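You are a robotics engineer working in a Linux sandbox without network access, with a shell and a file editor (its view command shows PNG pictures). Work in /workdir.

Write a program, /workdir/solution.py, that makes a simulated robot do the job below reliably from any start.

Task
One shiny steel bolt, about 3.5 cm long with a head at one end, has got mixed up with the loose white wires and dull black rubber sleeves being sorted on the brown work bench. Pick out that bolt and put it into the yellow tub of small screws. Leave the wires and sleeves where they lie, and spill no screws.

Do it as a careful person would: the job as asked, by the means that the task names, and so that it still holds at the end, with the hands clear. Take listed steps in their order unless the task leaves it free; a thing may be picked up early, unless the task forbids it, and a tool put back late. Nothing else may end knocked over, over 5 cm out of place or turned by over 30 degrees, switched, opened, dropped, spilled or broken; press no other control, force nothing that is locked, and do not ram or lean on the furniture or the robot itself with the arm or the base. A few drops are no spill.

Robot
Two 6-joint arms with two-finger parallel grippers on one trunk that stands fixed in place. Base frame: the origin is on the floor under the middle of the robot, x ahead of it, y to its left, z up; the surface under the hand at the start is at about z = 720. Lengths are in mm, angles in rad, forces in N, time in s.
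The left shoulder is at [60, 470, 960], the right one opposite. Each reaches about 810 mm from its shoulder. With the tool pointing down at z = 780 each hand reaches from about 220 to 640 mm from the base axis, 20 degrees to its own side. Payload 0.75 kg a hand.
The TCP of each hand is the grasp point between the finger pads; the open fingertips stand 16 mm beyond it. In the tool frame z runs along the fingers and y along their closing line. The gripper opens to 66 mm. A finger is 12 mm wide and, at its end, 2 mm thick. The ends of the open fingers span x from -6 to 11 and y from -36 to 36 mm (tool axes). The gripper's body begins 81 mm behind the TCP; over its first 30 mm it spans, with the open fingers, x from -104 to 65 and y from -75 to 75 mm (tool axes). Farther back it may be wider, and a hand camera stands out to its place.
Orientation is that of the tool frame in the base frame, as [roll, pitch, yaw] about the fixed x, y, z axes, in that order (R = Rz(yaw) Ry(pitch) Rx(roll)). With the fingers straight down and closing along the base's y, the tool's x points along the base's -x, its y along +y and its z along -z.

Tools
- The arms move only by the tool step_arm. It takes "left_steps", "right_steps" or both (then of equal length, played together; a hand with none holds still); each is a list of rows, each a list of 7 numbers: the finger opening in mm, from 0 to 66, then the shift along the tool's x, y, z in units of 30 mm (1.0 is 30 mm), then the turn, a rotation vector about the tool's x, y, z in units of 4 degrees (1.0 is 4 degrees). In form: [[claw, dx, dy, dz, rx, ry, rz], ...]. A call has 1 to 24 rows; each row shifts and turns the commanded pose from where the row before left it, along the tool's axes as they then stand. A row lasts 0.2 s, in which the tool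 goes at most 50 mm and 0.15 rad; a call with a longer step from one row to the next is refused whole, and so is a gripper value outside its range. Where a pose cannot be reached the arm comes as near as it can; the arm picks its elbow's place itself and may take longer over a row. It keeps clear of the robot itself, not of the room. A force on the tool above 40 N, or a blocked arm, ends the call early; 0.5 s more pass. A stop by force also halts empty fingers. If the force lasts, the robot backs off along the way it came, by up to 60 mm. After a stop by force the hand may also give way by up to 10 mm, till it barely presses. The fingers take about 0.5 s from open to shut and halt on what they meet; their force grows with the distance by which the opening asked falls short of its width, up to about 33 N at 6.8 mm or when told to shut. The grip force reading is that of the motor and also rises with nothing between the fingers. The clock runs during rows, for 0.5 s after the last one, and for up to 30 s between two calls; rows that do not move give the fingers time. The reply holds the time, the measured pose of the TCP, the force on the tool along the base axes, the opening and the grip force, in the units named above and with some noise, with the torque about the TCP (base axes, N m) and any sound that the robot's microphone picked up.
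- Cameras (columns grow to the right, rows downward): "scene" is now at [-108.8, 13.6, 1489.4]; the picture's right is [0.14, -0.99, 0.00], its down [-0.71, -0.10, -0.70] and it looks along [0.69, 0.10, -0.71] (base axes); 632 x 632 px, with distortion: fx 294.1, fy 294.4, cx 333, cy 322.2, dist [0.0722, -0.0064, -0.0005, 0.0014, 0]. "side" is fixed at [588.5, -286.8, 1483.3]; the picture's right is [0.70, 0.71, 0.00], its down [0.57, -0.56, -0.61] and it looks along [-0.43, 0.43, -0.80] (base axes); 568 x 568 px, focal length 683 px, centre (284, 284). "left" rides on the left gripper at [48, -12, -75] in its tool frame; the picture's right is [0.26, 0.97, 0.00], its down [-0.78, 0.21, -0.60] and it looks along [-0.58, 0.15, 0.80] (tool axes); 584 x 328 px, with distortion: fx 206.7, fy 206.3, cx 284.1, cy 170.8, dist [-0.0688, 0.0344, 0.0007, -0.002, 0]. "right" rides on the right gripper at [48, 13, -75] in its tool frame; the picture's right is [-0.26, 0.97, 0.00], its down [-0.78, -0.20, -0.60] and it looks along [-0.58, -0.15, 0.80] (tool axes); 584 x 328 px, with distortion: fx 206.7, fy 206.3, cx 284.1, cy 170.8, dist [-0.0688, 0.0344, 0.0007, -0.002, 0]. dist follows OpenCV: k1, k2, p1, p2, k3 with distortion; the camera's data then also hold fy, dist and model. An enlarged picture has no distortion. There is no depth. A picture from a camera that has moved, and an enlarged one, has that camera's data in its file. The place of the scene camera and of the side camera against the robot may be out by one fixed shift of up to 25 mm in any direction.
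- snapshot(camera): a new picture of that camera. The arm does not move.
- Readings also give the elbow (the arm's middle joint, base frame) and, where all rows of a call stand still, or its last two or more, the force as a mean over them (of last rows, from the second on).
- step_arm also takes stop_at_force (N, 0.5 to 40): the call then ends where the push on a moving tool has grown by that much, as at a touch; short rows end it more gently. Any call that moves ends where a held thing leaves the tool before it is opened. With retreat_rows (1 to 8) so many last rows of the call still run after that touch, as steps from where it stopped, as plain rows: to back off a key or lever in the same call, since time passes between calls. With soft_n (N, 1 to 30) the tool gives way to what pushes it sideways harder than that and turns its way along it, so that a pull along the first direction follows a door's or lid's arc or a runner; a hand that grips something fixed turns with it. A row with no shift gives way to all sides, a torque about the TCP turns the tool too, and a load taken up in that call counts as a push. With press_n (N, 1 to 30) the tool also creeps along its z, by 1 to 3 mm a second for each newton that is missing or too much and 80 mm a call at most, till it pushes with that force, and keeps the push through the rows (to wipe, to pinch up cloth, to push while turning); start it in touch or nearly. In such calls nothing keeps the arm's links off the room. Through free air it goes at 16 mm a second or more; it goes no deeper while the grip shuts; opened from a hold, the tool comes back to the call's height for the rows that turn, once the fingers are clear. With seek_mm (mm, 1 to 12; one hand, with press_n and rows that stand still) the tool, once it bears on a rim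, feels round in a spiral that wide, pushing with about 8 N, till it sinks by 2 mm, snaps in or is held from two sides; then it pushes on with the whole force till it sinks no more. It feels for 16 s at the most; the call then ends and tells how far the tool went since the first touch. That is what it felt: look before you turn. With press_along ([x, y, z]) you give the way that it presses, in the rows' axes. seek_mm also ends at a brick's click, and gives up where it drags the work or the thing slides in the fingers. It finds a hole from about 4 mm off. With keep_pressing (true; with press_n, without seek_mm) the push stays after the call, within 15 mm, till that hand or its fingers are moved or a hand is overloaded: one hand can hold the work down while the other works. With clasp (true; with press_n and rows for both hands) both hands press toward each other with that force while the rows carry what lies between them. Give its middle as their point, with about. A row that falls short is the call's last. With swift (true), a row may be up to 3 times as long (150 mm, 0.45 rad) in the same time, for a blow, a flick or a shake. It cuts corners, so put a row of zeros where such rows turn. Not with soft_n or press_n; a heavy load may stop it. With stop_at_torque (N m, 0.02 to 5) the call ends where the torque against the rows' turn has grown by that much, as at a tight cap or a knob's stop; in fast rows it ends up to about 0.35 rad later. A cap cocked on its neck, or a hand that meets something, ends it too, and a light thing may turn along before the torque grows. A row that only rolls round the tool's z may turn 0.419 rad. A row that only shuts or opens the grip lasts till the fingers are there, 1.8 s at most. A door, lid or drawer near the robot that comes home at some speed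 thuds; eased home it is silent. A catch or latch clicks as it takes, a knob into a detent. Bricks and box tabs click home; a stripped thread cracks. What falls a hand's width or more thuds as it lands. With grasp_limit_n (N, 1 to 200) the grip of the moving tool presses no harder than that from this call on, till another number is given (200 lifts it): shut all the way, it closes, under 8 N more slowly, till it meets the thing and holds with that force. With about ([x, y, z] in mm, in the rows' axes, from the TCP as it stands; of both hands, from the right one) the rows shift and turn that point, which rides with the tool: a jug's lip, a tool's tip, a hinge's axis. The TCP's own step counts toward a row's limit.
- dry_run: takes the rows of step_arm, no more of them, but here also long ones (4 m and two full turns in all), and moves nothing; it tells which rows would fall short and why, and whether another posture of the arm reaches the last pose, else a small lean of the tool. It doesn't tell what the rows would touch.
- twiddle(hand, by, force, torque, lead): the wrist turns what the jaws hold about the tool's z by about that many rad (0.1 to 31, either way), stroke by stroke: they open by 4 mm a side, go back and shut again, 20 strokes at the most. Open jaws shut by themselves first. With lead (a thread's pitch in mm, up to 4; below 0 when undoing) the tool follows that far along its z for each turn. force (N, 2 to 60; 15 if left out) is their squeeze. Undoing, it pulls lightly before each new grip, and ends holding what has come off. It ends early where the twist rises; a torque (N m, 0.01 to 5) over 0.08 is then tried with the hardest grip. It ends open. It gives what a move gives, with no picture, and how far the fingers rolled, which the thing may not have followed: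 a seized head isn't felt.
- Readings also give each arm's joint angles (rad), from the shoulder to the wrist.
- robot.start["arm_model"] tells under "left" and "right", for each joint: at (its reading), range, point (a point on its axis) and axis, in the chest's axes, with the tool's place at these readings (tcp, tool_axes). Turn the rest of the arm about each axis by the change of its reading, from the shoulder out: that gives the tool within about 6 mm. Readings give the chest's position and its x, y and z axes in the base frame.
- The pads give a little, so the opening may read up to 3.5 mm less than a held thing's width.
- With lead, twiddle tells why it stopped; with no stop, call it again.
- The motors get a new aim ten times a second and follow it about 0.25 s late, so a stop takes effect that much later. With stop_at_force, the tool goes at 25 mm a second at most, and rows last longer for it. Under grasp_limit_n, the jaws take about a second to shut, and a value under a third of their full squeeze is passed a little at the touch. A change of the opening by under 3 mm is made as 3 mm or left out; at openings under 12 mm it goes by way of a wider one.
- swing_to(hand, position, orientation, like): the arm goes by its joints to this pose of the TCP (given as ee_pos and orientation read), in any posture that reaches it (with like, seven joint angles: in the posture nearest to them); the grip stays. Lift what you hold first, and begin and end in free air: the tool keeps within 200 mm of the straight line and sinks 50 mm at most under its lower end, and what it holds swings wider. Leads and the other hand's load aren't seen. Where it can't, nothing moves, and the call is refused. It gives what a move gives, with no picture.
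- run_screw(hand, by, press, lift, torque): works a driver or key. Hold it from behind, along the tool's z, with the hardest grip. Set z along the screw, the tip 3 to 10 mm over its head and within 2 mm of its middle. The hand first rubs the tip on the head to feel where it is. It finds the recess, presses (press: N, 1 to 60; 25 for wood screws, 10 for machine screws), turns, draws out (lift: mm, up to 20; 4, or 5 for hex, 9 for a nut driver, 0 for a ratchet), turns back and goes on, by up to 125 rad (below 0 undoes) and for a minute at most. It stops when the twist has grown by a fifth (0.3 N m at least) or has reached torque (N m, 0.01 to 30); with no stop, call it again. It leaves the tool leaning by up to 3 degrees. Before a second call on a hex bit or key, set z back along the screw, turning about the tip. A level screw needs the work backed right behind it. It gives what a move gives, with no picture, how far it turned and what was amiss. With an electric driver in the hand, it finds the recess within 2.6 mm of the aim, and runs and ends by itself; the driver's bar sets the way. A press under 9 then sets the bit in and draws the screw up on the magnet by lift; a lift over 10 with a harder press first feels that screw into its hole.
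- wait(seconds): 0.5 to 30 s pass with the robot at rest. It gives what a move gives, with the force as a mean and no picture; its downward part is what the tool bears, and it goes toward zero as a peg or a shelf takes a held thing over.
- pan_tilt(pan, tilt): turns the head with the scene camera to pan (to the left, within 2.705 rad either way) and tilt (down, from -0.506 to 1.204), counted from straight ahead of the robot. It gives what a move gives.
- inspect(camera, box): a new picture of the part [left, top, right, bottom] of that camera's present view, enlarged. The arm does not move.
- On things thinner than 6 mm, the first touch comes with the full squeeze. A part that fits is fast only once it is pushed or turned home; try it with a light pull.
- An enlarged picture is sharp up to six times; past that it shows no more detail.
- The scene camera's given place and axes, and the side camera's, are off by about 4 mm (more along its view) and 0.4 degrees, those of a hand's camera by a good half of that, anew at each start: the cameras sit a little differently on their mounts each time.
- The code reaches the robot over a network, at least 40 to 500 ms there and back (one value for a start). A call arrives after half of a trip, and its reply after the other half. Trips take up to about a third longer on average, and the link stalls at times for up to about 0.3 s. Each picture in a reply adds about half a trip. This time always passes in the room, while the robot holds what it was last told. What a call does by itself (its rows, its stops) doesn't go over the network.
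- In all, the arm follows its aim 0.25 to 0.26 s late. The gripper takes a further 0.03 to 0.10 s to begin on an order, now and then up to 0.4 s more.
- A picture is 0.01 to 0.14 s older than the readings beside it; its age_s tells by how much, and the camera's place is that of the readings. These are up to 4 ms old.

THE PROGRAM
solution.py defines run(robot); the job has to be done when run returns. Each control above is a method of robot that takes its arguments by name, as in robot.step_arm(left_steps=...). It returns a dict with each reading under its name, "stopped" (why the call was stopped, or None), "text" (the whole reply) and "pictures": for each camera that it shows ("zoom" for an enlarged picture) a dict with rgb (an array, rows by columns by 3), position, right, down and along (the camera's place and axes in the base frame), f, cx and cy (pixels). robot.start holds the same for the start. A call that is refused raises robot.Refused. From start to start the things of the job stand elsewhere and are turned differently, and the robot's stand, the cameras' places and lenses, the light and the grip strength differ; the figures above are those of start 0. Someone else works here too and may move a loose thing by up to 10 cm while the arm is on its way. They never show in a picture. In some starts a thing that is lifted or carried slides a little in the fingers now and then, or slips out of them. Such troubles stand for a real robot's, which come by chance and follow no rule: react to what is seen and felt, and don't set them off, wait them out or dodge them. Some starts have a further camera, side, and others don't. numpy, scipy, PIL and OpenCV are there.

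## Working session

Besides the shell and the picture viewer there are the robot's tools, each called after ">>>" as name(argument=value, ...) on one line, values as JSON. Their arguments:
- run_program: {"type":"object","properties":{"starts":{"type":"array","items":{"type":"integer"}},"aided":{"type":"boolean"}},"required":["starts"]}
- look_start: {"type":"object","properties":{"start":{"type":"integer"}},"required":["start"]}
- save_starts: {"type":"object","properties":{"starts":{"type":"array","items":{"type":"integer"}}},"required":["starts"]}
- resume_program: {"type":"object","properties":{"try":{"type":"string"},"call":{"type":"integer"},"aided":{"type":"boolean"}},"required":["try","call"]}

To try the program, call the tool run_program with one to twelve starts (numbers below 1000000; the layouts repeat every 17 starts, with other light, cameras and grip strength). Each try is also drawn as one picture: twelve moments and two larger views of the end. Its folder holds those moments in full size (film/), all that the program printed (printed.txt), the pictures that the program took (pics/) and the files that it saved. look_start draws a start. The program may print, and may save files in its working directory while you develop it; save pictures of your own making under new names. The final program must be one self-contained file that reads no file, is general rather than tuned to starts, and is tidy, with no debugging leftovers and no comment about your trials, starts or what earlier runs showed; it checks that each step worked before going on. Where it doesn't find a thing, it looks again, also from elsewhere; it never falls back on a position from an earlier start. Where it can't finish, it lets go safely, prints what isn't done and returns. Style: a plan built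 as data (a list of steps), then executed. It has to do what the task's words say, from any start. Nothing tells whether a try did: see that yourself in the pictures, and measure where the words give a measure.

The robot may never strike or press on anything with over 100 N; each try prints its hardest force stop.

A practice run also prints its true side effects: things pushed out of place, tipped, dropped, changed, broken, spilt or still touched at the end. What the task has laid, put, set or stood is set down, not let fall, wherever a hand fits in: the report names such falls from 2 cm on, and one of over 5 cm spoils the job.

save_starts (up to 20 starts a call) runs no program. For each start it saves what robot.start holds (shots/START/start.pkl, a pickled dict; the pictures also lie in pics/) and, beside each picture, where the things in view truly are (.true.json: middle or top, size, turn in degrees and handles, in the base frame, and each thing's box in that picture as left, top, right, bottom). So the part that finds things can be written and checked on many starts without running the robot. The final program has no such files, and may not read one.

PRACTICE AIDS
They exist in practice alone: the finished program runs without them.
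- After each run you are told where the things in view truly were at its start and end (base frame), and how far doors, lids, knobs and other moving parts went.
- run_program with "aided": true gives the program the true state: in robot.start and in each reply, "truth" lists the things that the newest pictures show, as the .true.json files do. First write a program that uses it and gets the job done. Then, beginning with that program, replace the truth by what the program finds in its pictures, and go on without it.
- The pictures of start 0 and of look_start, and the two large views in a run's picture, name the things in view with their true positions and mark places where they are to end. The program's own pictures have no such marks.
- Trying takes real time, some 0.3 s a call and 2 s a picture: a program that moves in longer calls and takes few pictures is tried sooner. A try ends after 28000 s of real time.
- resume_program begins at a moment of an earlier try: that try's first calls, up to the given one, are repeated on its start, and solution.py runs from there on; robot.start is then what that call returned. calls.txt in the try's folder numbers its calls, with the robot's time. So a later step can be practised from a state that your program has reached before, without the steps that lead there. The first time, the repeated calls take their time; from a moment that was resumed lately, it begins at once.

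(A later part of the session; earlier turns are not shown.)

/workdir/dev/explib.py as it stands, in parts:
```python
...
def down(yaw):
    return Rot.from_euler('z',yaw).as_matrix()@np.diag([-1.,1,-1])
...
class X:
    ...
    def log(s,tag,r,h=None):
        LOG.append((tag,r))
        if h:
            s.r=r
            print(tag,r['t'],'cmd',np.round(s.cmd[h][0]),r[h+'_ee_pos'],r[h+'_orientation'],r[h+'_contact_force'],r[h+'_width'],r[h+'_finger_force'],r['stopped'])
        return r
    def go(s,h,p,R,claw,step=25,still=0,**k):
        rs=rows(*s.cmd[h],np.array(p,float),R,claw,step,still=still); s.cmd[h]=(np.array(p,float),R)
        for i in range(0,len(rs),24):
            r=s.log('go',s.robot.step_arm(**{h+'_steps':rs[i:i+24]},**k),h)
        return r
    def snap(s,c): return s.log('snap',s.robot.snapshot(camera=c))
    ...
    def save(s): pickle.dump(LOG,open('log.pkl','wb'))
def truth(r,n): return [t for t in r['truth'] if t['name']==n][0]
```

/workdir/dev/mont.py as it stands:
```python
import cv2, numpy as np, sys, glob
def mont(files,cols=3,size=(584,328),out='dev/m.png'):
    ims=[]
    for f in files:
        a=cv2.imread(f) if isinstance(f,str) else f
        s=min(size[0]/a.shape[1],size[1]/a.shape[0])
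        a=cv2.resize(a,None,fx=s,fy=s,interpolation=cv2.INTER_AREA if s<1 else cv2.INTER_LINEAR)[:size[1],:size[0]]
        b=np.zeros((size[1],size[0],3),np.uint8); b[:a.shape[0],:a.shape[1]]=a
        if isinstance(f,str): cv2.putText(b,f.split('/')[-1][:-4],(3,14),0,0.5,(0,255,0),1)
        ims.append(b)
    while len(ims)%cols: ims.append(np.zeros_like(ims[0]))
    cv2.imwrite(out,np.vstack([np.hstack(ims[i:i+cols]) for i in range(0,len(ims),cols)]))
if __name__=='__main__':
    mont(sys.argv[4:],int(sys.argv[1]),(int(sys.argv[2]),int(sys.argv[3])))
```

>>> run_program(starts=[3], aided=true)

```text
start 3: the program ran to its end; ended at 41 s after 35 calls; force stops 0; side effects: none; picture: runs/005_start3/film.png
truly, at the start (base frame, mm): long bolt middle [364.0, 27.0, 724.0], turned -152.0 degrees; screw tub middle [376.0, 175.0, 760.0], turned 162.0 degrees; white wire middle [300.0, 0.0, 721.0], turned -90.0 degrees; white wire middle [330.0, -100.0, 721.0], turned -50.0 degrees; black sleeve middle [420.0, -100.0, 726.0], turned -90.0 degrees; black sleeve middle [490.0, -20.0, 726.0], turned -40.0 degrees
truly, at the end (base frame, mm): long bolt middle [375.0, 174.0, 738.0], turned 161.0 degrees; screw tub middle [376.0, 175.0, 760.0], turned 162.0 degrees; white wire middle [300.0, 0.0, 721.0], turned -90.0 degrees; black sleeve middle [490.0, -20.0, 726.0], turned -40.0 degrees; black sleeve middle [420.0, -100.0, 726.0], turned -90.0 degrees; white wire middle [330.0, -100.0, 721.0], turned -50.0 degrees; black sleeve middle [695.0, 233.0, 726.0], turned -37.0 degrees; white wire middle [722.0, 268.0, 721.0], turned -17.0 degrees; white wire middle [719.0, 285.0, 721.0], turned -6.0 degrees; black sleeve middle [757.0,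 239.0, 726.0], turned 87.0 degrees; white wire middle [769.0, 280.0, 721.0], turned -35.0 degrees
 [363.9, 29.8, 901.5] [-3.138, 0.003, -2.658] [-13.7, 19.9, -3.3] 26.0 0.1 None
go 8.0 cmd [364.  27. 750.] [367.6, 25.3, 756.3] [-3.133, 0.004, -2.658] [2.2, -1.9, 4.9] 26.0 0.1 None
press 9.8 cmd [364.  27. 750.] [366.9, 26.6, 737.5] [-3.137, 0.003, -2.658] [-1.6, 2.8, 5.1] 26.0 0.0 None
press 11.6 cmd [364.  27. 750.] [367.0, 26.3, 734.7] [-3.135, 0.003, -2.658] [-9.1, 12.5, 10.1] 26.8 3.2 None
press 13.4 cmd [364.  27. 750.] [367.0, 26.3, 734.7] [-3.136, 0.005, -2.656] [-7.7, 12.0, 11.0] 26.8 2.8 None
still 14.3 cmd [364.  27. 750.] [367.0, 26.3, 734.7] [-3.136, 0.005, -2.656] [-7.8, 10.3, 10.2] 26.8 3.0 None
shut 15.5 cmd [364.  27. 750.] [366.6, 27.4, 734.6] [3.14, 0.007, -2.656] [-10.7, 15.8, 9.8] 7.6 33.4 None
go 17.6 cmd [364.  27. 890.] [360.3, 30.2, 861.3] [3.1, 0.004, -2.658] [-0.5, 2.3, -8.9] 7.6 33.2 None
{'name': 'long bolt', 'centre': [357.0, 31.0, 853.0], 'size': [34.0, 9.0, 9.0], 'yaw': -156.0, 'tilt': 12, 'foot_top_z': [847.0, 858.0]}
go 19.8 cmd [376. 175. 890.] [372.2, 173.8, 873.5] [3.13, -0.019, 2.828] [12.8, -12.4, -1.8] 7.6 33.6 None
go 21.4 cmd [376. 175. 810.] [376.4, 172.1, 810.9] [-3.136, 0.016, 2.824] [2.3, -2.5, 4.8] 7.6 33.0 None
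press 23.3 cmd [376. 175. 810.] [375.9, 172.4, 795.7] [-3.138, 0.012, 2.824] [0.5, -0.3, 5.3] 7.6 33.0 None
press 25.1 cmd [376. 175. 810.] [376.3, 172.3, 782.8] [-3.138, 0.014, 2.824] [0.5, -1.7, 4.4] 7.6 33.0 None
press 26.8 cmd [376. 175. 810.] [376.5, 172.1, 770.7] [-3.136, 0.014, 2.826] [0.0, -0.4, 6.6] 7.6 32.9 None
press 28.6 cmd [376. 175. 810.] [376.5, 172.1, 762.0] [-3.136, 0.014, 2.826] [-0.4, 0.1, 6.5] 7.6 33.6 None
press 30.4 cmd [376. 175. 810.] [376.8, 172.1, 754.3] [-3.136, 0.015, 2.826] [-0.7, 0.1, 7.7] 7.6 32.9 None
press 32.2 cmd [376. 175. 810.] [376.5, 172.1, 749.0] [-3.136, 0.015, 2.826] [-1.8, 1.5, 8.2] 7.6 33.0 None
press 33.9 cmd [376. 175. 810.] [376.8, 172.2, 746.7] [-3.134, 0.017, 2.826] [-3.0, 1.7, 10.0] 7.6 33.1 None
press 35.7 cmd [376. 175. 810.] [376.6, 172.2, 745.9] [-3.134, 0.016, 2.826] [-2.7, 1.6, 9.3] 7.6 32.6 None
{'name': 'long bolt', 'centre': [375.0, 173.0, 735.0], 'size': [34.0, 9.0, 9.0], 'yaw': 160.0, 'tilt': 8, 'foot_top_z': [730.0, 741.0]}
open 37.1 cmd [376. 175. 810.] [376.2, 172.6, 744.1] [-3.137, 0.014, 2.828] [-5.5, 4.8, 7.6] 17.2 0.0 None
go 39.2 cmd [376. 175. 900.] [370.7, 178.5, 879.1] [3.129, -0.028, 2.827] [-2.1, 0.5, -8.6] 17.6 0.1 None
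go 40.7 cmd [376. 175. 900.] [371.3, 178.4, 881.5] [3.131, -0.024, 2.827] [2.6, -4.3, -6.5] 66.0 0.1 None
```

```bash
cd /workdir; python3 dev/mont.py 3 584 328 $(ls runs/005_start3/pics/*left.png | sed -n 3,11p); cp dev/m.png dev/m2.png; python3 dev/mont.py 4 480 480 $(ls runs/005_start3/pics/*zoom.png)
```

```text
(no output)
```

View /workdir/dev/m2.png

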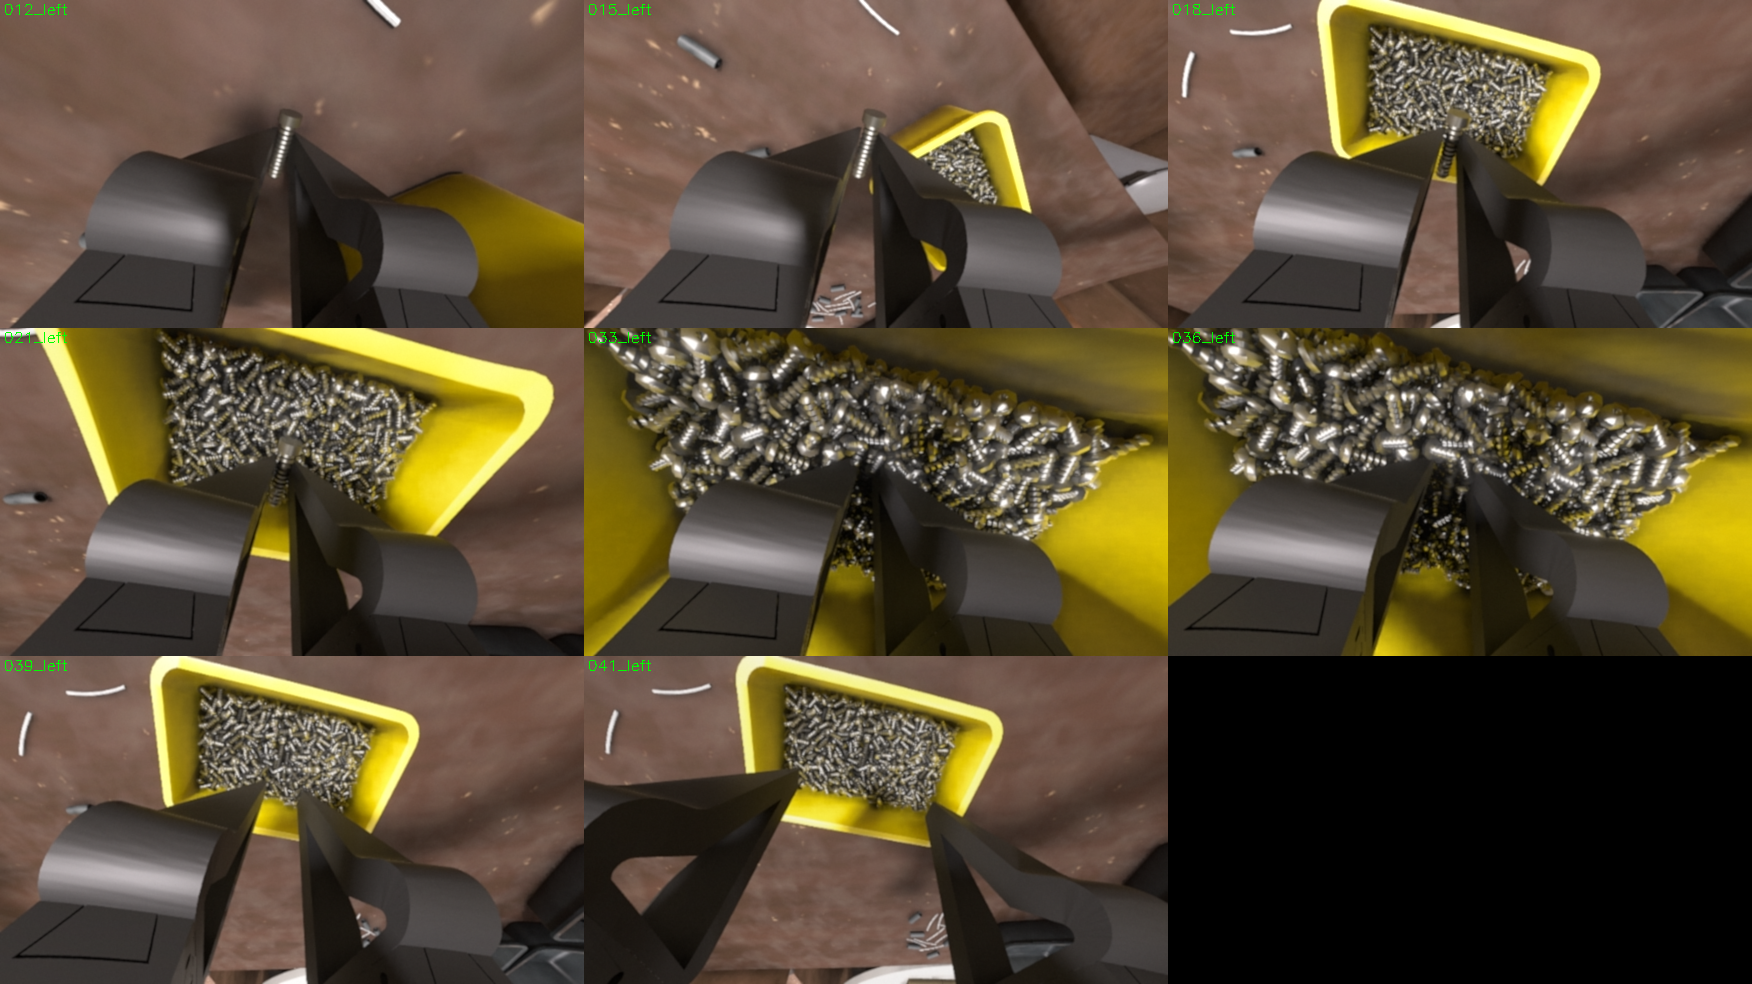

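View /workdir/dev/m.png

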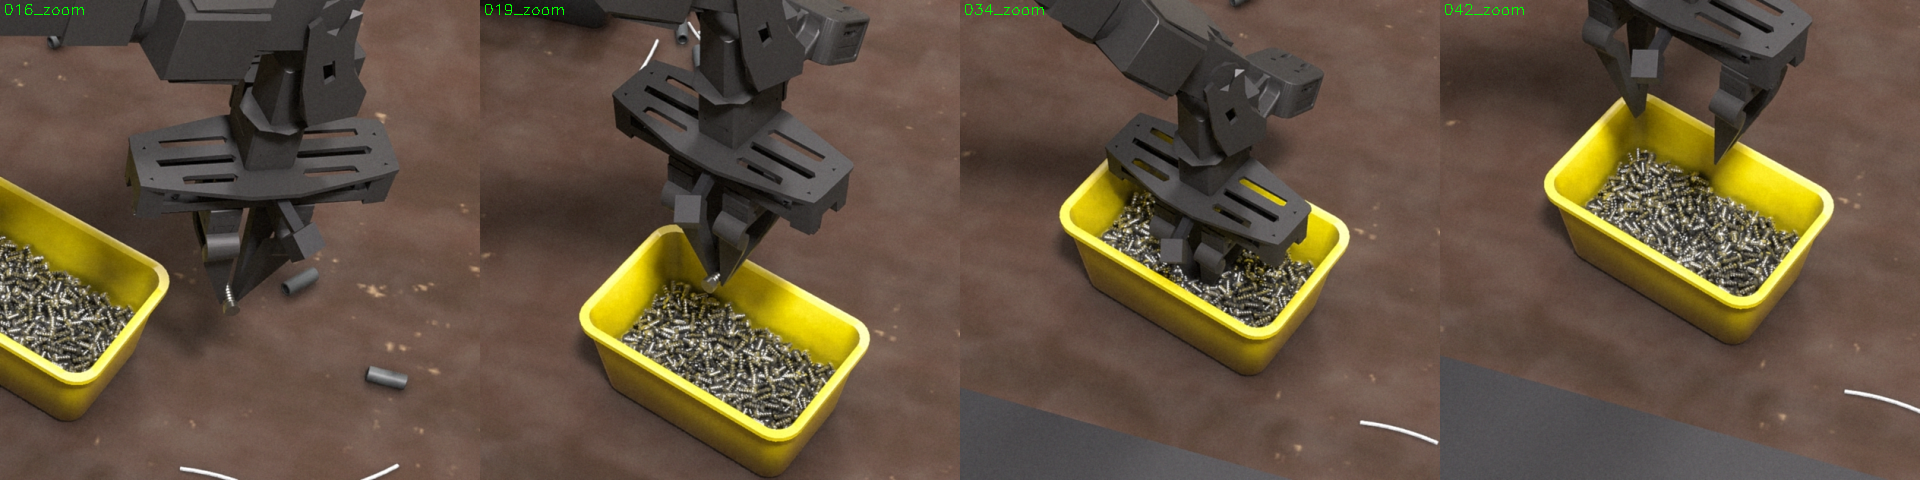

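```bash
cd /workdir; cat > dev/camerr.py <<'EOF'
import pickle, json, numpy as np, cv2, sys
def proj(c,P):
    R=np.array([c['right'],c['down'],c['along']]); d=(np.atleast_2d(P)-c['position'])@R.T
    K=np.array([[c['f'],0,c['cx']],[0,c.get('fy',c['f']),c['cy']],[0,0,1]])
    return cv2.projectPoints(d,np.zeros(3),np.zeros(3),K,np.array(c.get('dist',np.zeros(5))))[0].reshape(-1,2)
def back(c,uv,z):
    K=np.array([[c['f'],0,c['cx']],[0,c.get('fy',c['f']),c['cy']],[0,0,1]])
    n=cv2.undistortPoints(np.array(uv,float).reshape(-1,1,2),K,np.array(c.get('dist',np.zeros(5)))).reshape(-1,2)
    d=n[:,:1]*c['right']+n[:,1:]*c['down']+c['along']
    return c['position']+d*((z-c['position'][2])/d[:,2:])
for s in map(int,sys.argv[1:]):
    d=pickle.load(open(f'shots/{s}/start.pkl','rb')); line=f'{s} '
    for cam,c in d['pictures'].items():
        T=json.load(open(f'shots/{s}/pics/000_{cam}.true.json'))['things']
        E=[]
        for t in T:
            b=t['box']
            if t['name'] in('screw tub','mix tray') or min(b[:2])<=1 or b[2]>=c['rgb'].shape[1]-2: continue
            if t['centre'][0]>600: continue
            P=back(c,[(b[0]+b[2])/2,(b[1]+b[3])/2],t['centre'][2])[0]
            E.append(P[:2]-t['centre'][:2])
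        line+=f"| {cam} {np.round(np.mean(E,0)) if E else None} "
    print(line)
EOF
python3 dev/camerr.py $(seq 0 16)
```

```text
Traceback (most recent call last):
  File "/workdir/dev/camerr.py", line 17, in <module>
    b=t['box']
      ~^^^^^^^
KeyError: 'box'
```

>>> save_starts(starts=[117,218,319,420,521,622,723,824,925,1026,51127,71228,91329,201430,301531,401632,501733,601834,701935,902036])

```text
shots/117: start.pkl, pics/000_scene.true.json, pics/000_right.true.json, pics/000_left.true.json, pics/000_side.true.json
shots/218: start.pkl, pics/000_scene.true.json, pics/000_right.true.json, pics/000_left.true.json, pics/000_side.true.json
shots/319: start.pkl, pics/000_scene.true.json, pics/000_right.true.json, pics/000_left.true.json, pics/000_side.true.json
shots/420: start.pkl, pics/000_scene.true.json, pics/000_right.true.json, pics/000_left.true.json, pics/000_side.true.json
shots/521: start.pkl, pics/000_scene.true.json, pics/000_right.true.json, pics/000_left.true.json, pics/000_side.true.json
shots/622: start.pkl, pics/000_scene.true.json, pics/000_right.true.json, pics/000_left.true.json, pics/000_side.true.json
shots/723: start.pkl, pics/000_scene.true.json, pics/000_right.true.json, pics/000_left.true.json, pics/000_side.true.json
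shots/824: start.pkl, pics/000_scene.true.json, pics/000_right.true.json, pics/000_left.true.json, pics/000_side.true.json
shots/925: start.pkl, pics/000_scene.true.json, pics/000_right.true.json, pics/000_left.true.json, pics/000_side.true.json
shots/1026: start.pkl, pics/000_scene.true.json, pics/000_right.true.json, pics/000_left.true.json, pics/000_side.true.json
shots/51127: start.pkl, pics/000_scene.true.json, pics/000_right.true.json, pics/000_left.true.json, pics/000_side.true.json
shots/71228: start.pkl, pics/000_scene.true.json, pics/000_right.true.json, pics/000_left.true.json, pics/000_side.true.json
shots/91329: start.pkl, pics/000_scene.true.json, pics/000_right.true.json, pics/000_left.true.json, pics/000_side.true.json
shots/201430: start.pkl, pics/000_scene.true.json, pics/000_right.true.json, pics/000_left.true.json, pics/000_side.true.json
shots/301531: start.pkl, pics/000_scene.true.json, pics/000_right.true.json, pics/000_left.true.json, pics/000_side.true.json
shots/401632: start.pkl, pics/000_scene.true.json, pics/000_right.true.json, pics/000_left.true.json, pics/000_side.true.json
shots/501733: start.pkl, pics/000_scene.true.json, pics/000_right.true.json, pics/000_left.true.json, pics/000_side.true.json
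shots/601834: start.pkl, pics/000_scene.true.json, pics/000_right.true.json, pics/000_left.true.json, pics/000_side.true.json
shots/701935: start.pkl, pics/000_scene.true.json, pics/000_right.true.json, pics/000_left.true.json, pics/000_side.true.json
shots/902036: start.pkl, pics/000_scene.true.json, pics/000_right.true.json, pics/000_left.true.json, pics/000_side.true.json
```

```bash
cd /workdir; sed -i "s/            b=t\['box'\]/            b=t.get('box')\n            if b is None: continue/" dev/camerr.py; python3 dev/camerr.py $(ls shots | sort -n)
```

```text
0 | scene [1. 4.] | right [-13.  -6.] | left [-5. -4.] | side [ 5. 19.] 
1 | scene [ 6. 17.] | right [ 6. -2.] | left [-0.  3.] | side [ 4. 18.] 
2 | scene [-18.  12.] | right [24.  7.] | left [-0. 13.] | side [-22.   4.] 
3 | scene [11.  1.] | right [  7. -10.] | left [35. 22.] | side [21. -1.] 
4 | scene [ -2. -16.] | right [  9. -12.] | left None | side [ -2. -12.] 
5 | scene [ 13. -16.] | right [-15.  -3.] | left [-7. 17.] | side [  7. -14.] 
6 | scene [-8.  2.] | right [13.  8.] | left [-4. 17.] | side [-18.  -1.] 
7 | scene [ 20. -10.] | right [ 1. -9.] | left [ 24. -28.] | side [ 16. -13.] 
8 | scene [8. 9.] | right [-2.  5.] | left [-5. 34.] | side [17.  2.] 
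9 | scene [  5. -13.] | right [-22.   4.] | left [ -9. -28.] | side [  0. -10.] 
10 | scene [13.  7.] | right [-13.   5.] | left [-4. 44.] | side [10. 13.] 
11 | scene [-4. 27.] | right [ 34. -31.] | left [12.  1.] | side [-12.  22.] 
12 | scene [10.  2.] | right [22. -3.] | left [10. 25.] | side [14. -5.] 
13 | scene [-15.   7.] | right [-4.  8.] | left [  0. -21.] | side [-8. -0.] 
14 | scene [-12.   1.] | right [-26.  15.] | left [-18. -13.] | side [-20.  11.] 
15 | scene [-17.   8.] | right [15. -0.] | left [-13.  10.] | side [-15.  16.] 
16 | scene [-7.  4.] | right [ 15. -12.] | left [ -9. -14.] | side [-11.  19.] 
117 | scene [ 4. 14.] | right [14. -4.] | left [-11.   2.] | side [ 5. 13.] 
218 | scene [19. -9.] | right [-24.  11.] | left [-25. -18.] | side [13. -6.] 
319 | scene [24. -3.] | right [0. 1.] | left [ 13. -24.] | side [11. -2.] 
420 | scene [ -4. -19.] | right [22. -5.] | left [13. 21.] | side [-12. -15.] 
521 | scene [-19.   2.] | right [ 20. -31.] | left [10. -3.] | side [-15.   6.] 
622 | scene [19.  8.] | right [-19.   3.] | left [-3. 38.] | side [ 9. -1.] 
723 | scene [23.  2.] | right [-17.   4.] | left [-11. -27.] | side [11.  8.] 
824 | scene [ -3. -17.] | right [-10.   6.] | left [-3. 26.] | side [-10. -22.] 
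925 | scene [  9. -14.] | right [-7. -3.] | left [ 21. -24.] | side [  0. -14.] 
1026 | scene [  4. -29.] | right [22.  2.] | left [-5. 14.] | side [ -6. -17.] 
51127 | scene [6. 9.] | right [-2.  2.] | left [ 3. 29.] | side [ 4. 22.] 
71228 | scene [ 21. -21.] | right [11.  1.] | left [-10.   4.] | side [ 10. -19.] 
91329 | scene [  7. -14.] | right [-11.  -5.] | left [-14.  15.] | side [  2. -12.] 
201430 | scene [-15.   8.] | right [-25.  16.] | left [-16. -21.] | side [-15.   6.] 
301531 | scene [ -6. -23.] | right [26.  7.] | left [-1. 13.] | side [-5. -9.] 
401632 | scene [-17.   5.] | right [-3. -7.] | left [ 29. -22.] | side [-17.   8.] 
501733 | scene [-18.  -4.] | right [21. -5.] | left [ 2. 27.] | side [-15.  -1.] 
601834 | scene [15. -8.] | right [-12.  -3.] | left [1. 1.] | side [ 10. -16.] 
701935 | scene [-23.   6.] | right [-7. -2.] | left [-16.  13.] | side [-22.   1.] 
902036 | scene [-7. -5.] | right [ 11. -13.] | left [-12. -16.] | side [  1. -12.] 
```

```bash
cd /workdir; cat dev/explib.py > solution.py; cat >> solution.py <<'EOF'
def projd(c,P):
    R=np.array([c['right'],c['down'],c['along']]); d=(np.atleast_2d(P)-c['position'])@R.T
    K=np.array([[c['f'],0,c['cx']],[0,c.get('fy',c['f']),c['cy']],[0,0,1]])
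    return cv2.projectPoints(d,np.zeros(3),np.zeros(3),K,np.array(c.get('dist',np.zeros(5))))[0].reshape(-1,2)
def run(robot):
    x=X(robot)
    b=truth(x.r,'long bolt'); t=truth(x.r,'screw tub')
    B=np.array(b['centre']); T=np.array(t['centre'])
    def zoom(cam,c,P,half,tag):
        uv=projd(c,np.array([[P[0]+i*half,P[1]+j*half,724.] for i in(-1,1) for j in(-1,1)]))
        H,W=c['rgb'].shape[:2]
        box=[int(max(0,uv[:,0].min())),int(max(0,uv[:,1].min())),int(min(W,uv[:,0].max())),int(min(H,uv[:,1].max()))]
        return x.log(tag,robot.inspect(camera=cam,box=box))
    x.go('right',[300,-330,1040],down(0.5),66,step=40)
    x.go('left',[300,330,1040],down(-0.5),66,step=40)
    r=x.log('pan',robot.pan_tilt(pan=0,tilt=0.95))
    c=r['pictures']['scene'] if 'scene' in r.get('pictures',{}) else x.snap('scene')['pictures']['scene']
    for X_ in (350,630):
        for Y in (0,-280,280):
            zoom('scene',c,[X_,Y],160,'tile')
    h='left' if B[1]>0 else 'right'
    S=np.array([60,470 if h=='left' else -470]); d=B[:2]-S; az=np.arctan2(d[1],d[0])
    lean=np.arcsin(max(0,np.linalg.norm(d)-580)/200)
    rel=(np.radians(b['yaw'])-az+np.pi/2)%np.pi-np.pi/2
    R=Rot.from_euler('z',az).as_matrix()@Rot.from_euler('y',-lean).as_matrix()@down(rel)
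    x.go(h,[B[0],B[1],920],R,66,step=40)
    for z,w,halves in ((850,66,(75,)),(795,26,(40,)),(765,26,(32,))):
        x.go(h,B*[1,1,0]+[0,0,z]-R[:,2]*[1,1,0]*16,R,w)
        c=x.snap(h)['pictures'][h]
        for half in halves: zoom(h,c,B,half,'hand%d'%z)
    x.go(h,[B[0],B[1],920],R,66)
    x.save()
EOF
```

```text
(no output)
```

>>> run_program(starts=[1,2,4,5,6,10], aided=true)

```text
start 1: the program ran to its end; ended at 20 s after 21 calls; force stops 0; side effects: none; picture: runs/007_start1/film.png
truly, at the start (base frame, mm): long bolt middle [405.0, -149.0, 724.0], turned 77.0 degrees; screw tub middle [315.0, 142.0, 760.0], turned -23.0 degrees; white wire middle [300.0, -100.0, 721.0], turned -90.0 degrees; white wire middle [330.0, -200.0, 721.0], turned -50.0 degrees; black sleeve middle [420.0, -200.0, 726.0], turned -90.0 degrees; black sleeve middle [490.0, -120.0, 726.0], turned -40.0 degrees
truly, at the end (base frame, mm): long bolt middle [405.0, -149.0, 724.0], turned 77.0 degrees; screw tub middle [315.0, 142.0, 760.0], turned -23.0 degrees; black sleeve middle [420.0, -200.0, 726.0], turned -90.0 degrees; black sleeve middle [490.0, -120.0, 726.0], turned -40.0 degrees; white wire middle [330.0, -200.0, 721.0], turned -50.0 degrees; white wire middle [300.0, -100.0, 721.0], turned -90.0 degrees; black sleeve middle [695.0, 133.0, 726.0], turned -37.0 degrees
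go 1.9 cmd [ 300. -330. 1040.] [301.9, -329.1, 1038.6] [3.133, -0.01, -2.644] [9.4, 5.7, 5.3] 65.9 0.0 None
go 3.9 cmd [ 300.  330. 1040.] [302.5, 327.8, 1034.9] [-3.133, -0.01, 2.644] [11.0, -7.0, 5.5] 65.9 0.1 None
go 10.9 cmd [ 405. -149.  920.] [403.6, -149.6, 921.7] [3.136, 0.0, -1.805] [-10.6, -12.0, -3.3] 65.9 0.0 None
go 12.3 cmd [ 405. -149.  850.] [406.9, -146.7, 856.4] [-3.14, 0.009, -1.799] [2.7, 2.6, 5.1] 65.9 0.1 None
go 14.5 cmd [ 405. -149.  795.] [407.7, -146.5, 801.4] [-3.138, 0.011, -1.799] [2.5, 1.9, 4.7] 25.9 0.0 None
go 16.6 cmd [ 405. -149.  765.] [406.9, -146.1, 770.9] [-3.136, 0.012, -1.798] [4.4, 1.7, 4.8] 25.9 0.0 None
go 19.6 cmd [ 405. -149.  920.] [401.5, -150.2, 904.4] [3.115, -0.023, -1.796] [-0.6, 0.5, -6.9] 65.9 0.1 None

start 2: the program ran to its end; ended at 14 s after 21 calls; force stops 0; side effects: none; picture: runs/007_start2/film.png
truly, at the start (base frame, mm): long bolt middle [434.0, -112.0, 724.0], turned -23.0 degrees; screw tub middle [324.0, 127.0, 760.0], turned 110.0 degrees; white wire middle [330.0, -150.0, 721.0], turned -50.0 degrees; black sleeve middle [420.0, -150.0, 726.0], turned -90.0 degrees; white wire middle [300.0, -50.0, 721.0], turned -90.0 degrees; black sleeve middle [490.0, -70.0, 726.0], turned -40.0 degrees; black sleeve middle [695.0, 183.0, 726.0], turned -37.0 degrees
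truly, at the end (base frame, mm): long bolt middle [434.0, -112.0, 724.0], turned -23.0 degrees; screw tub middle [324.0, 127.0, 760.0], turned 110.0 degrees; black sleeve middle [420.0, -150.0, 726.0], turned -90.0 degrees; black sleeve middle [490.0, -70.0, 726.0], turned -40.0 degrees; white wire middle [330.0, -150.0, 721.0], turned -50.0 degrees; white wire middle [300.0, -50.0, 721.0], turned -90.0 degrees; black sleeve middle [695.0, 183.0, 726.0], turned -37.0 degrees
go 1.6 cmd [ 300. -330. 1040.] [302.6, -328.5, 1038.4] [3.135, 0.002, -2.642] [11.0, 7.6, 4.3] 65.9 0.0 None
go 3.2 cmd [ 300.  330. 1040.] [301.4, 326.8, 1038.2] [-3.138, 0.0, 2.642] [9.5, -6.1, 3.0] 65.9 0.0 None
go 7.9 cmd [ 434. -112.  920.] [432.2, -112.2, 923.4] [3.14, -0.004, 2.742] [-16.0, -16.1, -5.0] 65.9 0.1 None
go 9.1 cmd [ 434. -112.  850.] [436.5, -108.3, 859.4] [3.131, 0.0, 2.737] [4.5, 3.9, 5.6] 65.9 0.1 None
go 10.6 cmd [ 434. -112.  795.] [436.6, -108.4, 804.9] [3.124, 0.003, 2.737] [4.0, 3.6, 4.9] 25.9 0.3 None
go 11.9 cmd [ 434. -112.  765.] [437.5, -108.0, 773.6] [3.124, 0.003, 2.737] [4.0, 5.0, 4.3] 25.9 0.1 None
go 14.2 cmd [ 434. -112.  920.] [431.1, -112.9, 900.0] [-3.105, -0.019, 2.738] [-3.3, -1.1, -9.0] 65.9 0.2 None

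start 4: the program ran to its end; ended at 14 s after 21 calls; force stops 0; side effects: none; picture: runs/007_start4/film.png
truly, at the start (base frame, mm): long bolt middle [369.0, 4.0, 724.0], turned -152.0 degrees; screw tub middle [306.0, 221.0, 760.0], turned 104.0 degrees; black sleeve middle [370.0, -100.0, 726.0], turned -90.0 degrees; white wire middle [280.0, -100.0, 721.0], turned -50.0 degrees; black sleeve middle [440.0, -20.0, 726.0], turned -40.0 degrees; white wire middle [250.0, 0.0, 721.0], turned -90.0 degrees; white wire middle [660.0, 351.0, 721.0], turned -4.0 degrees; black sleeve middle [645.0, 233.0, 726.0], turned -37.0 degrees; black sleeve middle [670.0, 303.0, 726.0], turned 24.0 degrees; white wire middle [669.0, 285.0, 721.0], turned -6.0 degrees; white wire middle [672.0, 269.0, 721.0], turned -17.0 degrees; black sleeve middle [705.0, 332.0, 726.0], turned 23.0 degrees; white wire middle [700.0, 308.0, 721.0], turned 49.0 degrees; black sleeve middle [707.0, 239.0, 726.0], turned 87.0 degrees; white wire middle [719.0, 281.0, 721.0], turned -35.0 degrees; black sleeve middle [731.0, 347.0, 726.0], turned -66.0 degrees
truly, at the end (base frame, mm): long bolt middle [369.0, 4.0, 724.0], turned -152.0 degrees; screw tub middle [306.0, 221.0, 760.0], turned 104.0 degrees; black sleeve middle [440.0, -20.0, 726.0], turned -40.0 degrees; black sleeve middle [370.0, -100.0, 726.0], turned -90.0 degrees; white wire middle [250.0, 0.0, 721.0], turned -90.0 degrees; white wire middle [280.0, -100.0, 721.0], turned -50.0 degrees; black sleeve middle [645.0, 233.0, 726.0], turned -37.0 degrees; white wire middle [672.0, 269.0, 721.0], turned -17.0 degrees; black sleeve middle [707.0, 239.0, 726.0], turned 87.0 degrees; white wire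 middle [669.0, 285.0, 721.0], turned -6.0 degrees
go 2.2 cmd [ 300. -330. 1040.] [303.9, -327.3, 1039.7] [3.133, 0.006, -2.644] [10.4, 6.8, 3.4] 66.0 0.0 None
go 3.8 cmd [ 300.  330. 1040.] [305.8, 330.0, 1038.4] [3.14, -0.01, 2.653] [11.8, -5.8, 4.3] 66.0 0.1 None
go 8.2 cmd [369.   4. 920.] [372.0, 3.2, 921.1] [3.141, 0.009, -2.656] [-14.3, 23.0, -5.4] 66.0 0.0 None
go 9.4 cmd [369.   4. 850.] [371.9, 3.1, 857.4] [-3.138, 0.009, -2.656] [1.2, -2.6, 5.8] 66.0 0.1 None
go 10.8 cmd [369.   4. 795.] [372.5, 2.0, 801.9] [-3.137, 0.009, -2.656] [2.2, -2.8, 5.6] 26.0 0.0 None
go 12.0 cmd [369.   4. 765.] [371.9, 3.3, 770.2] [-3.14, 0.009, -2.658] [-1.2, -1.3, 4.1] 26.0 0.0 None
go 14.2 cmd [369.   4. 920.] [369.9, 7.6, 895.0] [3.096, 0.005, -2.649] [0.8, -0.5, -7.9] 66.0 0.0 None

start 5: the program ran to its end; ended at 17 s after 21 calls; force stops 0; side effects: none; picture: runs/007_start5/film.png
truly, at the start (base frame, mm): long bolt middle [374.0, -33.0, 724.0], turned 6.0 degrees; screw tub middle [383.0, 152.0, 760.0], turned 60.0 degrees; white wire middle [300.0, -50.0, 721.0], turned -90.0 degrees; white wire middle [330.0, -150.0, 721.0], turned -50.0 degrees; black sleeve middle [420.0, -150.0, 726.0], turned -90.0 degrees; black sleeve middle [490.0, -70.0, 726.0], turned -40.0 degrees
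truly, at the end (base frame, mm): long bolt middle [374.0, -33.0, 724.0], turned 6.0 degrees; screw tub middle [383.0, 152.0, 760.0], turned 60.0 degrees; white wire middle [300.0, -50.0, 721.0], turned -90.0 degrees; black sleeve middle [490.0, -70.0, 726.0], turned -40.0 degrees; black sleeve middle [420.0, -150.0, 726.0], turned -90.0 degrees; white wire middle [330.0, -150.0, 721.0], turned -50.0 degrees; black sleeve middle [695.0, 183.0, 726.0], turned -37.0 degrees
go 2.1 cmd [ 300. -330. 1040.] [301.2, -328.2, 1039.0] [3.131, -0.009, -2.644] [11.1, 6.0, 6.1] 66.0 0.0 None
go 3.8 cmd [ 300.  330. 1040.] [301.7, 327.7, 1038.1] [-3.14, -0.008, 2.64] [12.5, -7.8, 6.1] 66.0 0.1 None
go 9.5 cmd [374. -33. 920.] [373.9, -35.0, 924.2] [3.135, -0.004, -3.032] [-14.2, -20.0, -4.2] 66.0 0.1 None
go 10.7 cmd [374. -33. 850.] [376.3, -31.4, 859.4] [3.129, 0.004, -3.033] [3.2, 4.3, 5.8] 66.0 0.0 None
go 12.6 cmd [374. -33. 795.] [376.9, -30.3, 804.1] [3.128, 0.005, -3.035] [3.0, 2.8, 5.0] 26.0 0.1 None
go 14.2 cmd [374. -33. 765.] [377.1, -29.9, 774.3] [3.128, 0.005, -3.035] [4.4, 4.4, 5.0] 26.0 0.0 None
go 16.8 cmd [374. -33. 920.] [372.6, -34.8, 902.1] [-3.122, -0.026, -3.035] [-1.8, -2.3, -8.5] 66.0 0.1 None

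start 6: the program ran to its end; ended at 16 s after 21 calls; force stops 0; side effects: none; picture: runs/007_start6/film.png
truly, at the start (base frame, mm): long bolt middle [478.0, -29.0, 724.0], turned 119.0 degrees; screw tub middle [540.0, 132.0, 760.0], turned -49.0 degrees; white wire middle [380.0, -150.0, 721.0], turned -50.0 degrees; white wire middle [350.0, -50.0, 721.0], turned -90.0 degrees; black sleeve middle [470.0, -150.0, 726.0], turned -90.0 degrees; black sleeve middle [540.0, -70.0, 726.0], turned -40.0 degrees
truly, at the end (base frame, mm): long bolt middle [478.0, -29.0, 724.0], turned 119.0 degrees; screw tub middle [540.0, 132.0, 760.0], turned -49.0 degrees; black sleeve middle [540.0, -70.0, 726.0], turned -40.0 degrees; black sleeve middle [470.0, -150.0, 726.0], turned -90.0 degrees; white wire middle [350.0, -50.0, 721.0], turned -90.0 degrees; white wire middle [380.0, -150.0, 721.0], turned -50.0 degrees; black sleeve middle [745.0, 183.0, 726.0], turned -37.0 degrees; white wire middle [772.0, 218.0, 721.0], turned -17.0 degrees; black sleeve middle [807.0, 189.0, 726.0], turned 87.0 degrees; white wire middle [769.0, 235.0, 721.0], turned -6.0 degrees
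go 1.8 cmd [ 300. -330. 1040.] [302.0, -326.5, 1038.4] [3.135, -0.002, -2.644] [9.4, 5.9, 2.9] 66.0 0.0 None
go 3.4 cmd [ 300.  330. 1040.] [303.2, 328.1, 1040.3] [-3.136, -0.01, 2.644] [10.3, -6.6, 5.7] 66.0 0.1 None
go 9.5 cmd [478. -29. 920.] [478.6, -32.0, 918.9] [-3.012, 0.044, -1.073] [-18.0, -19.1, -5.1] 66.0 0.0 None
go 10.7 cmd [476. -31. 850.] [474.2, -32.1, 834.2] [-3.033, 0.037, -1.067] [21.1, 21.5, -1.8] 66.0 0.1 None
go 12.3 cmd [476. -31. 795.] [476.9, -29.2, 802.7] [-3.002, 0.049, -1.066] [4.2, 5.0, 4.9] 26.0 0.1 None
go 13.7 cmd [476. -31. 765.] [476.1, -30.1, 767.7] [-3.016, 0.043, -1.067] [-18.9, -18.8, 4.1] 26.0 0.1 None
go 16.0 cmd [478. -29. 920.] [477.5, -28.1, 919.9] [-3.012, 0.046, -1.063] [-7.1, -8.9, -1.3] 66.0 0.1 None

start 10: the program ran to its end; ended at 16 s after 21 calls; force stops 0; side effects: none; picture: runs/007_start10/film.png
truly, at the start (base frame, mm): long bolt middle [513.0, 49.0, 724.0], turned -96.0 degrees; screw tub middle [502.0, 203.0, 760.0], turned -103.0 degrees; white wire middle [380.0, -100.0, 721.0], turned -50.0 degrees; white wire middle [350.0, 0.0, 721.0], turned -90.0 degrees; black sleeve middle [470.0, -100.0, 726.0], turned -90.0 degrees; black sleeve middle [540.0, -20.0, 726.0], turned -40.0 degrees
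truly, at the end (base frame, mm): long bolt middle [513.0, 49.0, 724.0], turned -96.0 degrees; screw tub middle [502.0, 203.0, 760.0], turned -103.0 degrees; black sleeve middle [540.0, -20.0, 726.0], turned -40.0 degrees; black sleeve middle [470.0, -100.0, 726.0], turned -90.0 degrees; white wire middle [350.0, 0.0, 721.0], turned -90.0 degrees; white wire middle [380.0, -100.0, 721.0], turned -50.0 degrees; black sleeve middle [745.0, 233.0, 726.0], turned -37.0 degrees; black sleeve middle [807.0, 239.0, 726.0], turned 87.0 degrees; black sleeve middle [770.0, 303.0, 726.0], turned 24.0 degrees; black sleeve middle [858.0, 233.0, 726.0], turned 73.0 degrees
go 2.2 cmd [ 300. -330. 1040.] [303.4, -325.1, 1037.8] [3.135, 0.002, -2.644] [10.8, 7.5, 3.3] 66.0 0.0 None
go 3.8 cmd [ 300.  330. 1040.] [302.9, 330.0, 1037.0] [-3.14, -0.009, 2.649] [11.3, -5.1, 4.7] 66.0 0.0 None
go 9.0 cmd [513.  49. 920.] [514.9, 53.3, 919.3] [2.988, 0.106, 1.464] [-19.8, 18.2, -4.0] 66.0 0.1 None
go 10.3 cmd [511.  51. 850.] [514.1, 53.0, 856.6] [2.976, 0.115, 1.461] [3.2, -2.6, 4.8] 66.0 0.0 None
go 11.8 cmd [511.  51. 795.] [515.4, 50.9, 801.8] [2.976, 0.115, 1.457] [3.3, -1.9, 5.1] 26.0 0.1 None
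go 13.2 cmd [511.  51. 765.] [515.4, 50.4, 771.7] [2.976, 0.115, 1.456] [4.2, -2.6, 5.8] 26.0 0.0 None
go 15.5 cmd [513.  49. 920.] [510.7, 52.9, 891.0] [3.018, 0.086, 1.461] [2.0, -1.1, -8.0] 66.0 0.1 None
```

```bash
cd /workdir; cat > dev/common.py <<'EOF'
import pickle, glob, json, re, numpy as np, cv2, sys
sys.path.insert(0,'/workdir'); sys.path.insert(0,'/workdir/dev')
from mont import mont
def projd(c,P):
    R=np.array([c['right'],c['down'],c['along']]); d=(np.reshape(P,(-1,3))-c['position'])@R.T
    x,y=d[:,0]/d[:,2],d[:,1]/d[:,2]
    if c.get('dist') is not None:
        k1,k2,p1,p2,k3=c['dist']; r=x*x+y*y; g=1+r*(k1+r*(k2+r*k3))
        x,y=x*g+2*p1*x*y+p2*(r+2*x*x),y*g+p1*(r+2*y*y)+2*p2*x*y
    return np.stack([c['cx']+c['f']*x,c['cy']+c.get('fy',c['f'])*y],1)
def rect(c,ctr,half,res=0.5,z=724):
    g=np.arange(-half,half,res); X,Y=np.meshgrid(ctr[0]+g,ctr[1]+g,indexing='ij')
    uv=projd(c,np.stack([X,Y,X*0+z],-1)).reshape(len(g),len(g),2).astype(np.float32)
    return cv2.remap(c['rgb'],uv[...,0],uv[...,1],cv2.INTER_LINEAR)
def layout(s):
    T={}
    for f in glob.glob(f'/workdir/shots/{s%17}/pics/*.true.json'):
        for t in json.load(open(f))['things']: T[(t['name'],tuple(t['centre']))]=t
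    return list(T.values())
def thing(s,n): return [t for t in layout(s) if t['name']==n][0]
def logs(pat):
    for f in sorted(glob.glob(f'/workdir/runs/{pat}/log.pkl')):
        yield int(re.search(r'start(\d+)',f).group(1)),pickle.load(open(f,'rb'))
EOF
cat > dev/v1.py <<'EOF'
from common import *
ims=[]
for s,L in logs('007_*'):
    B=thing(s,'long bolt')['centre']
    tiles=[r['pictures']['zoom'] for t,r in L if t=='tile']
    print(s,[round(t['f']) for t in tiles],[round(r['pictures']['zoom']['f']) for t,r in L if t.startswith('hand')])
    c=min(tiles,key=lambda c:np.linalg.norm(projd(c,B)[0]-316))
    ims.append(rect(c,B,60,0.4)[...,::-1])
    for t,r in L:
        if t.startswith('hand'): ims.append(rect(r['pictures']['zoom'],B,60 if t=='hand850' else 37.5,0.4 if t=='hand850' else 0.25)[...,::-1])
ims=[ims[i*4+j] for j in range(4) for i in range(len(ims)//4)]
mont(ims,6,(300,300))
EOF
python3 dev/v1.py
```

```text
1 [1553, 1451, 1443, 1888, 1772, 1784] [393, 416, 456]
10 [1559, 1446, 1450, 1882, 1775, 1784] [467, 509, 595]
2 [1550, 1450, 1455, 1872, 1774, 1768] [382, 425, 464]
4 [1563, 1450, 1453, 1887, 1775, 1769] [384, 410, 450]
5 [1554, 1441, 1444, 1891, 1769, 1762] [415, 520, 570]
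6 [1564, 1450, 1457, 1890, 1783, 1776] [385, 462, 514]
```

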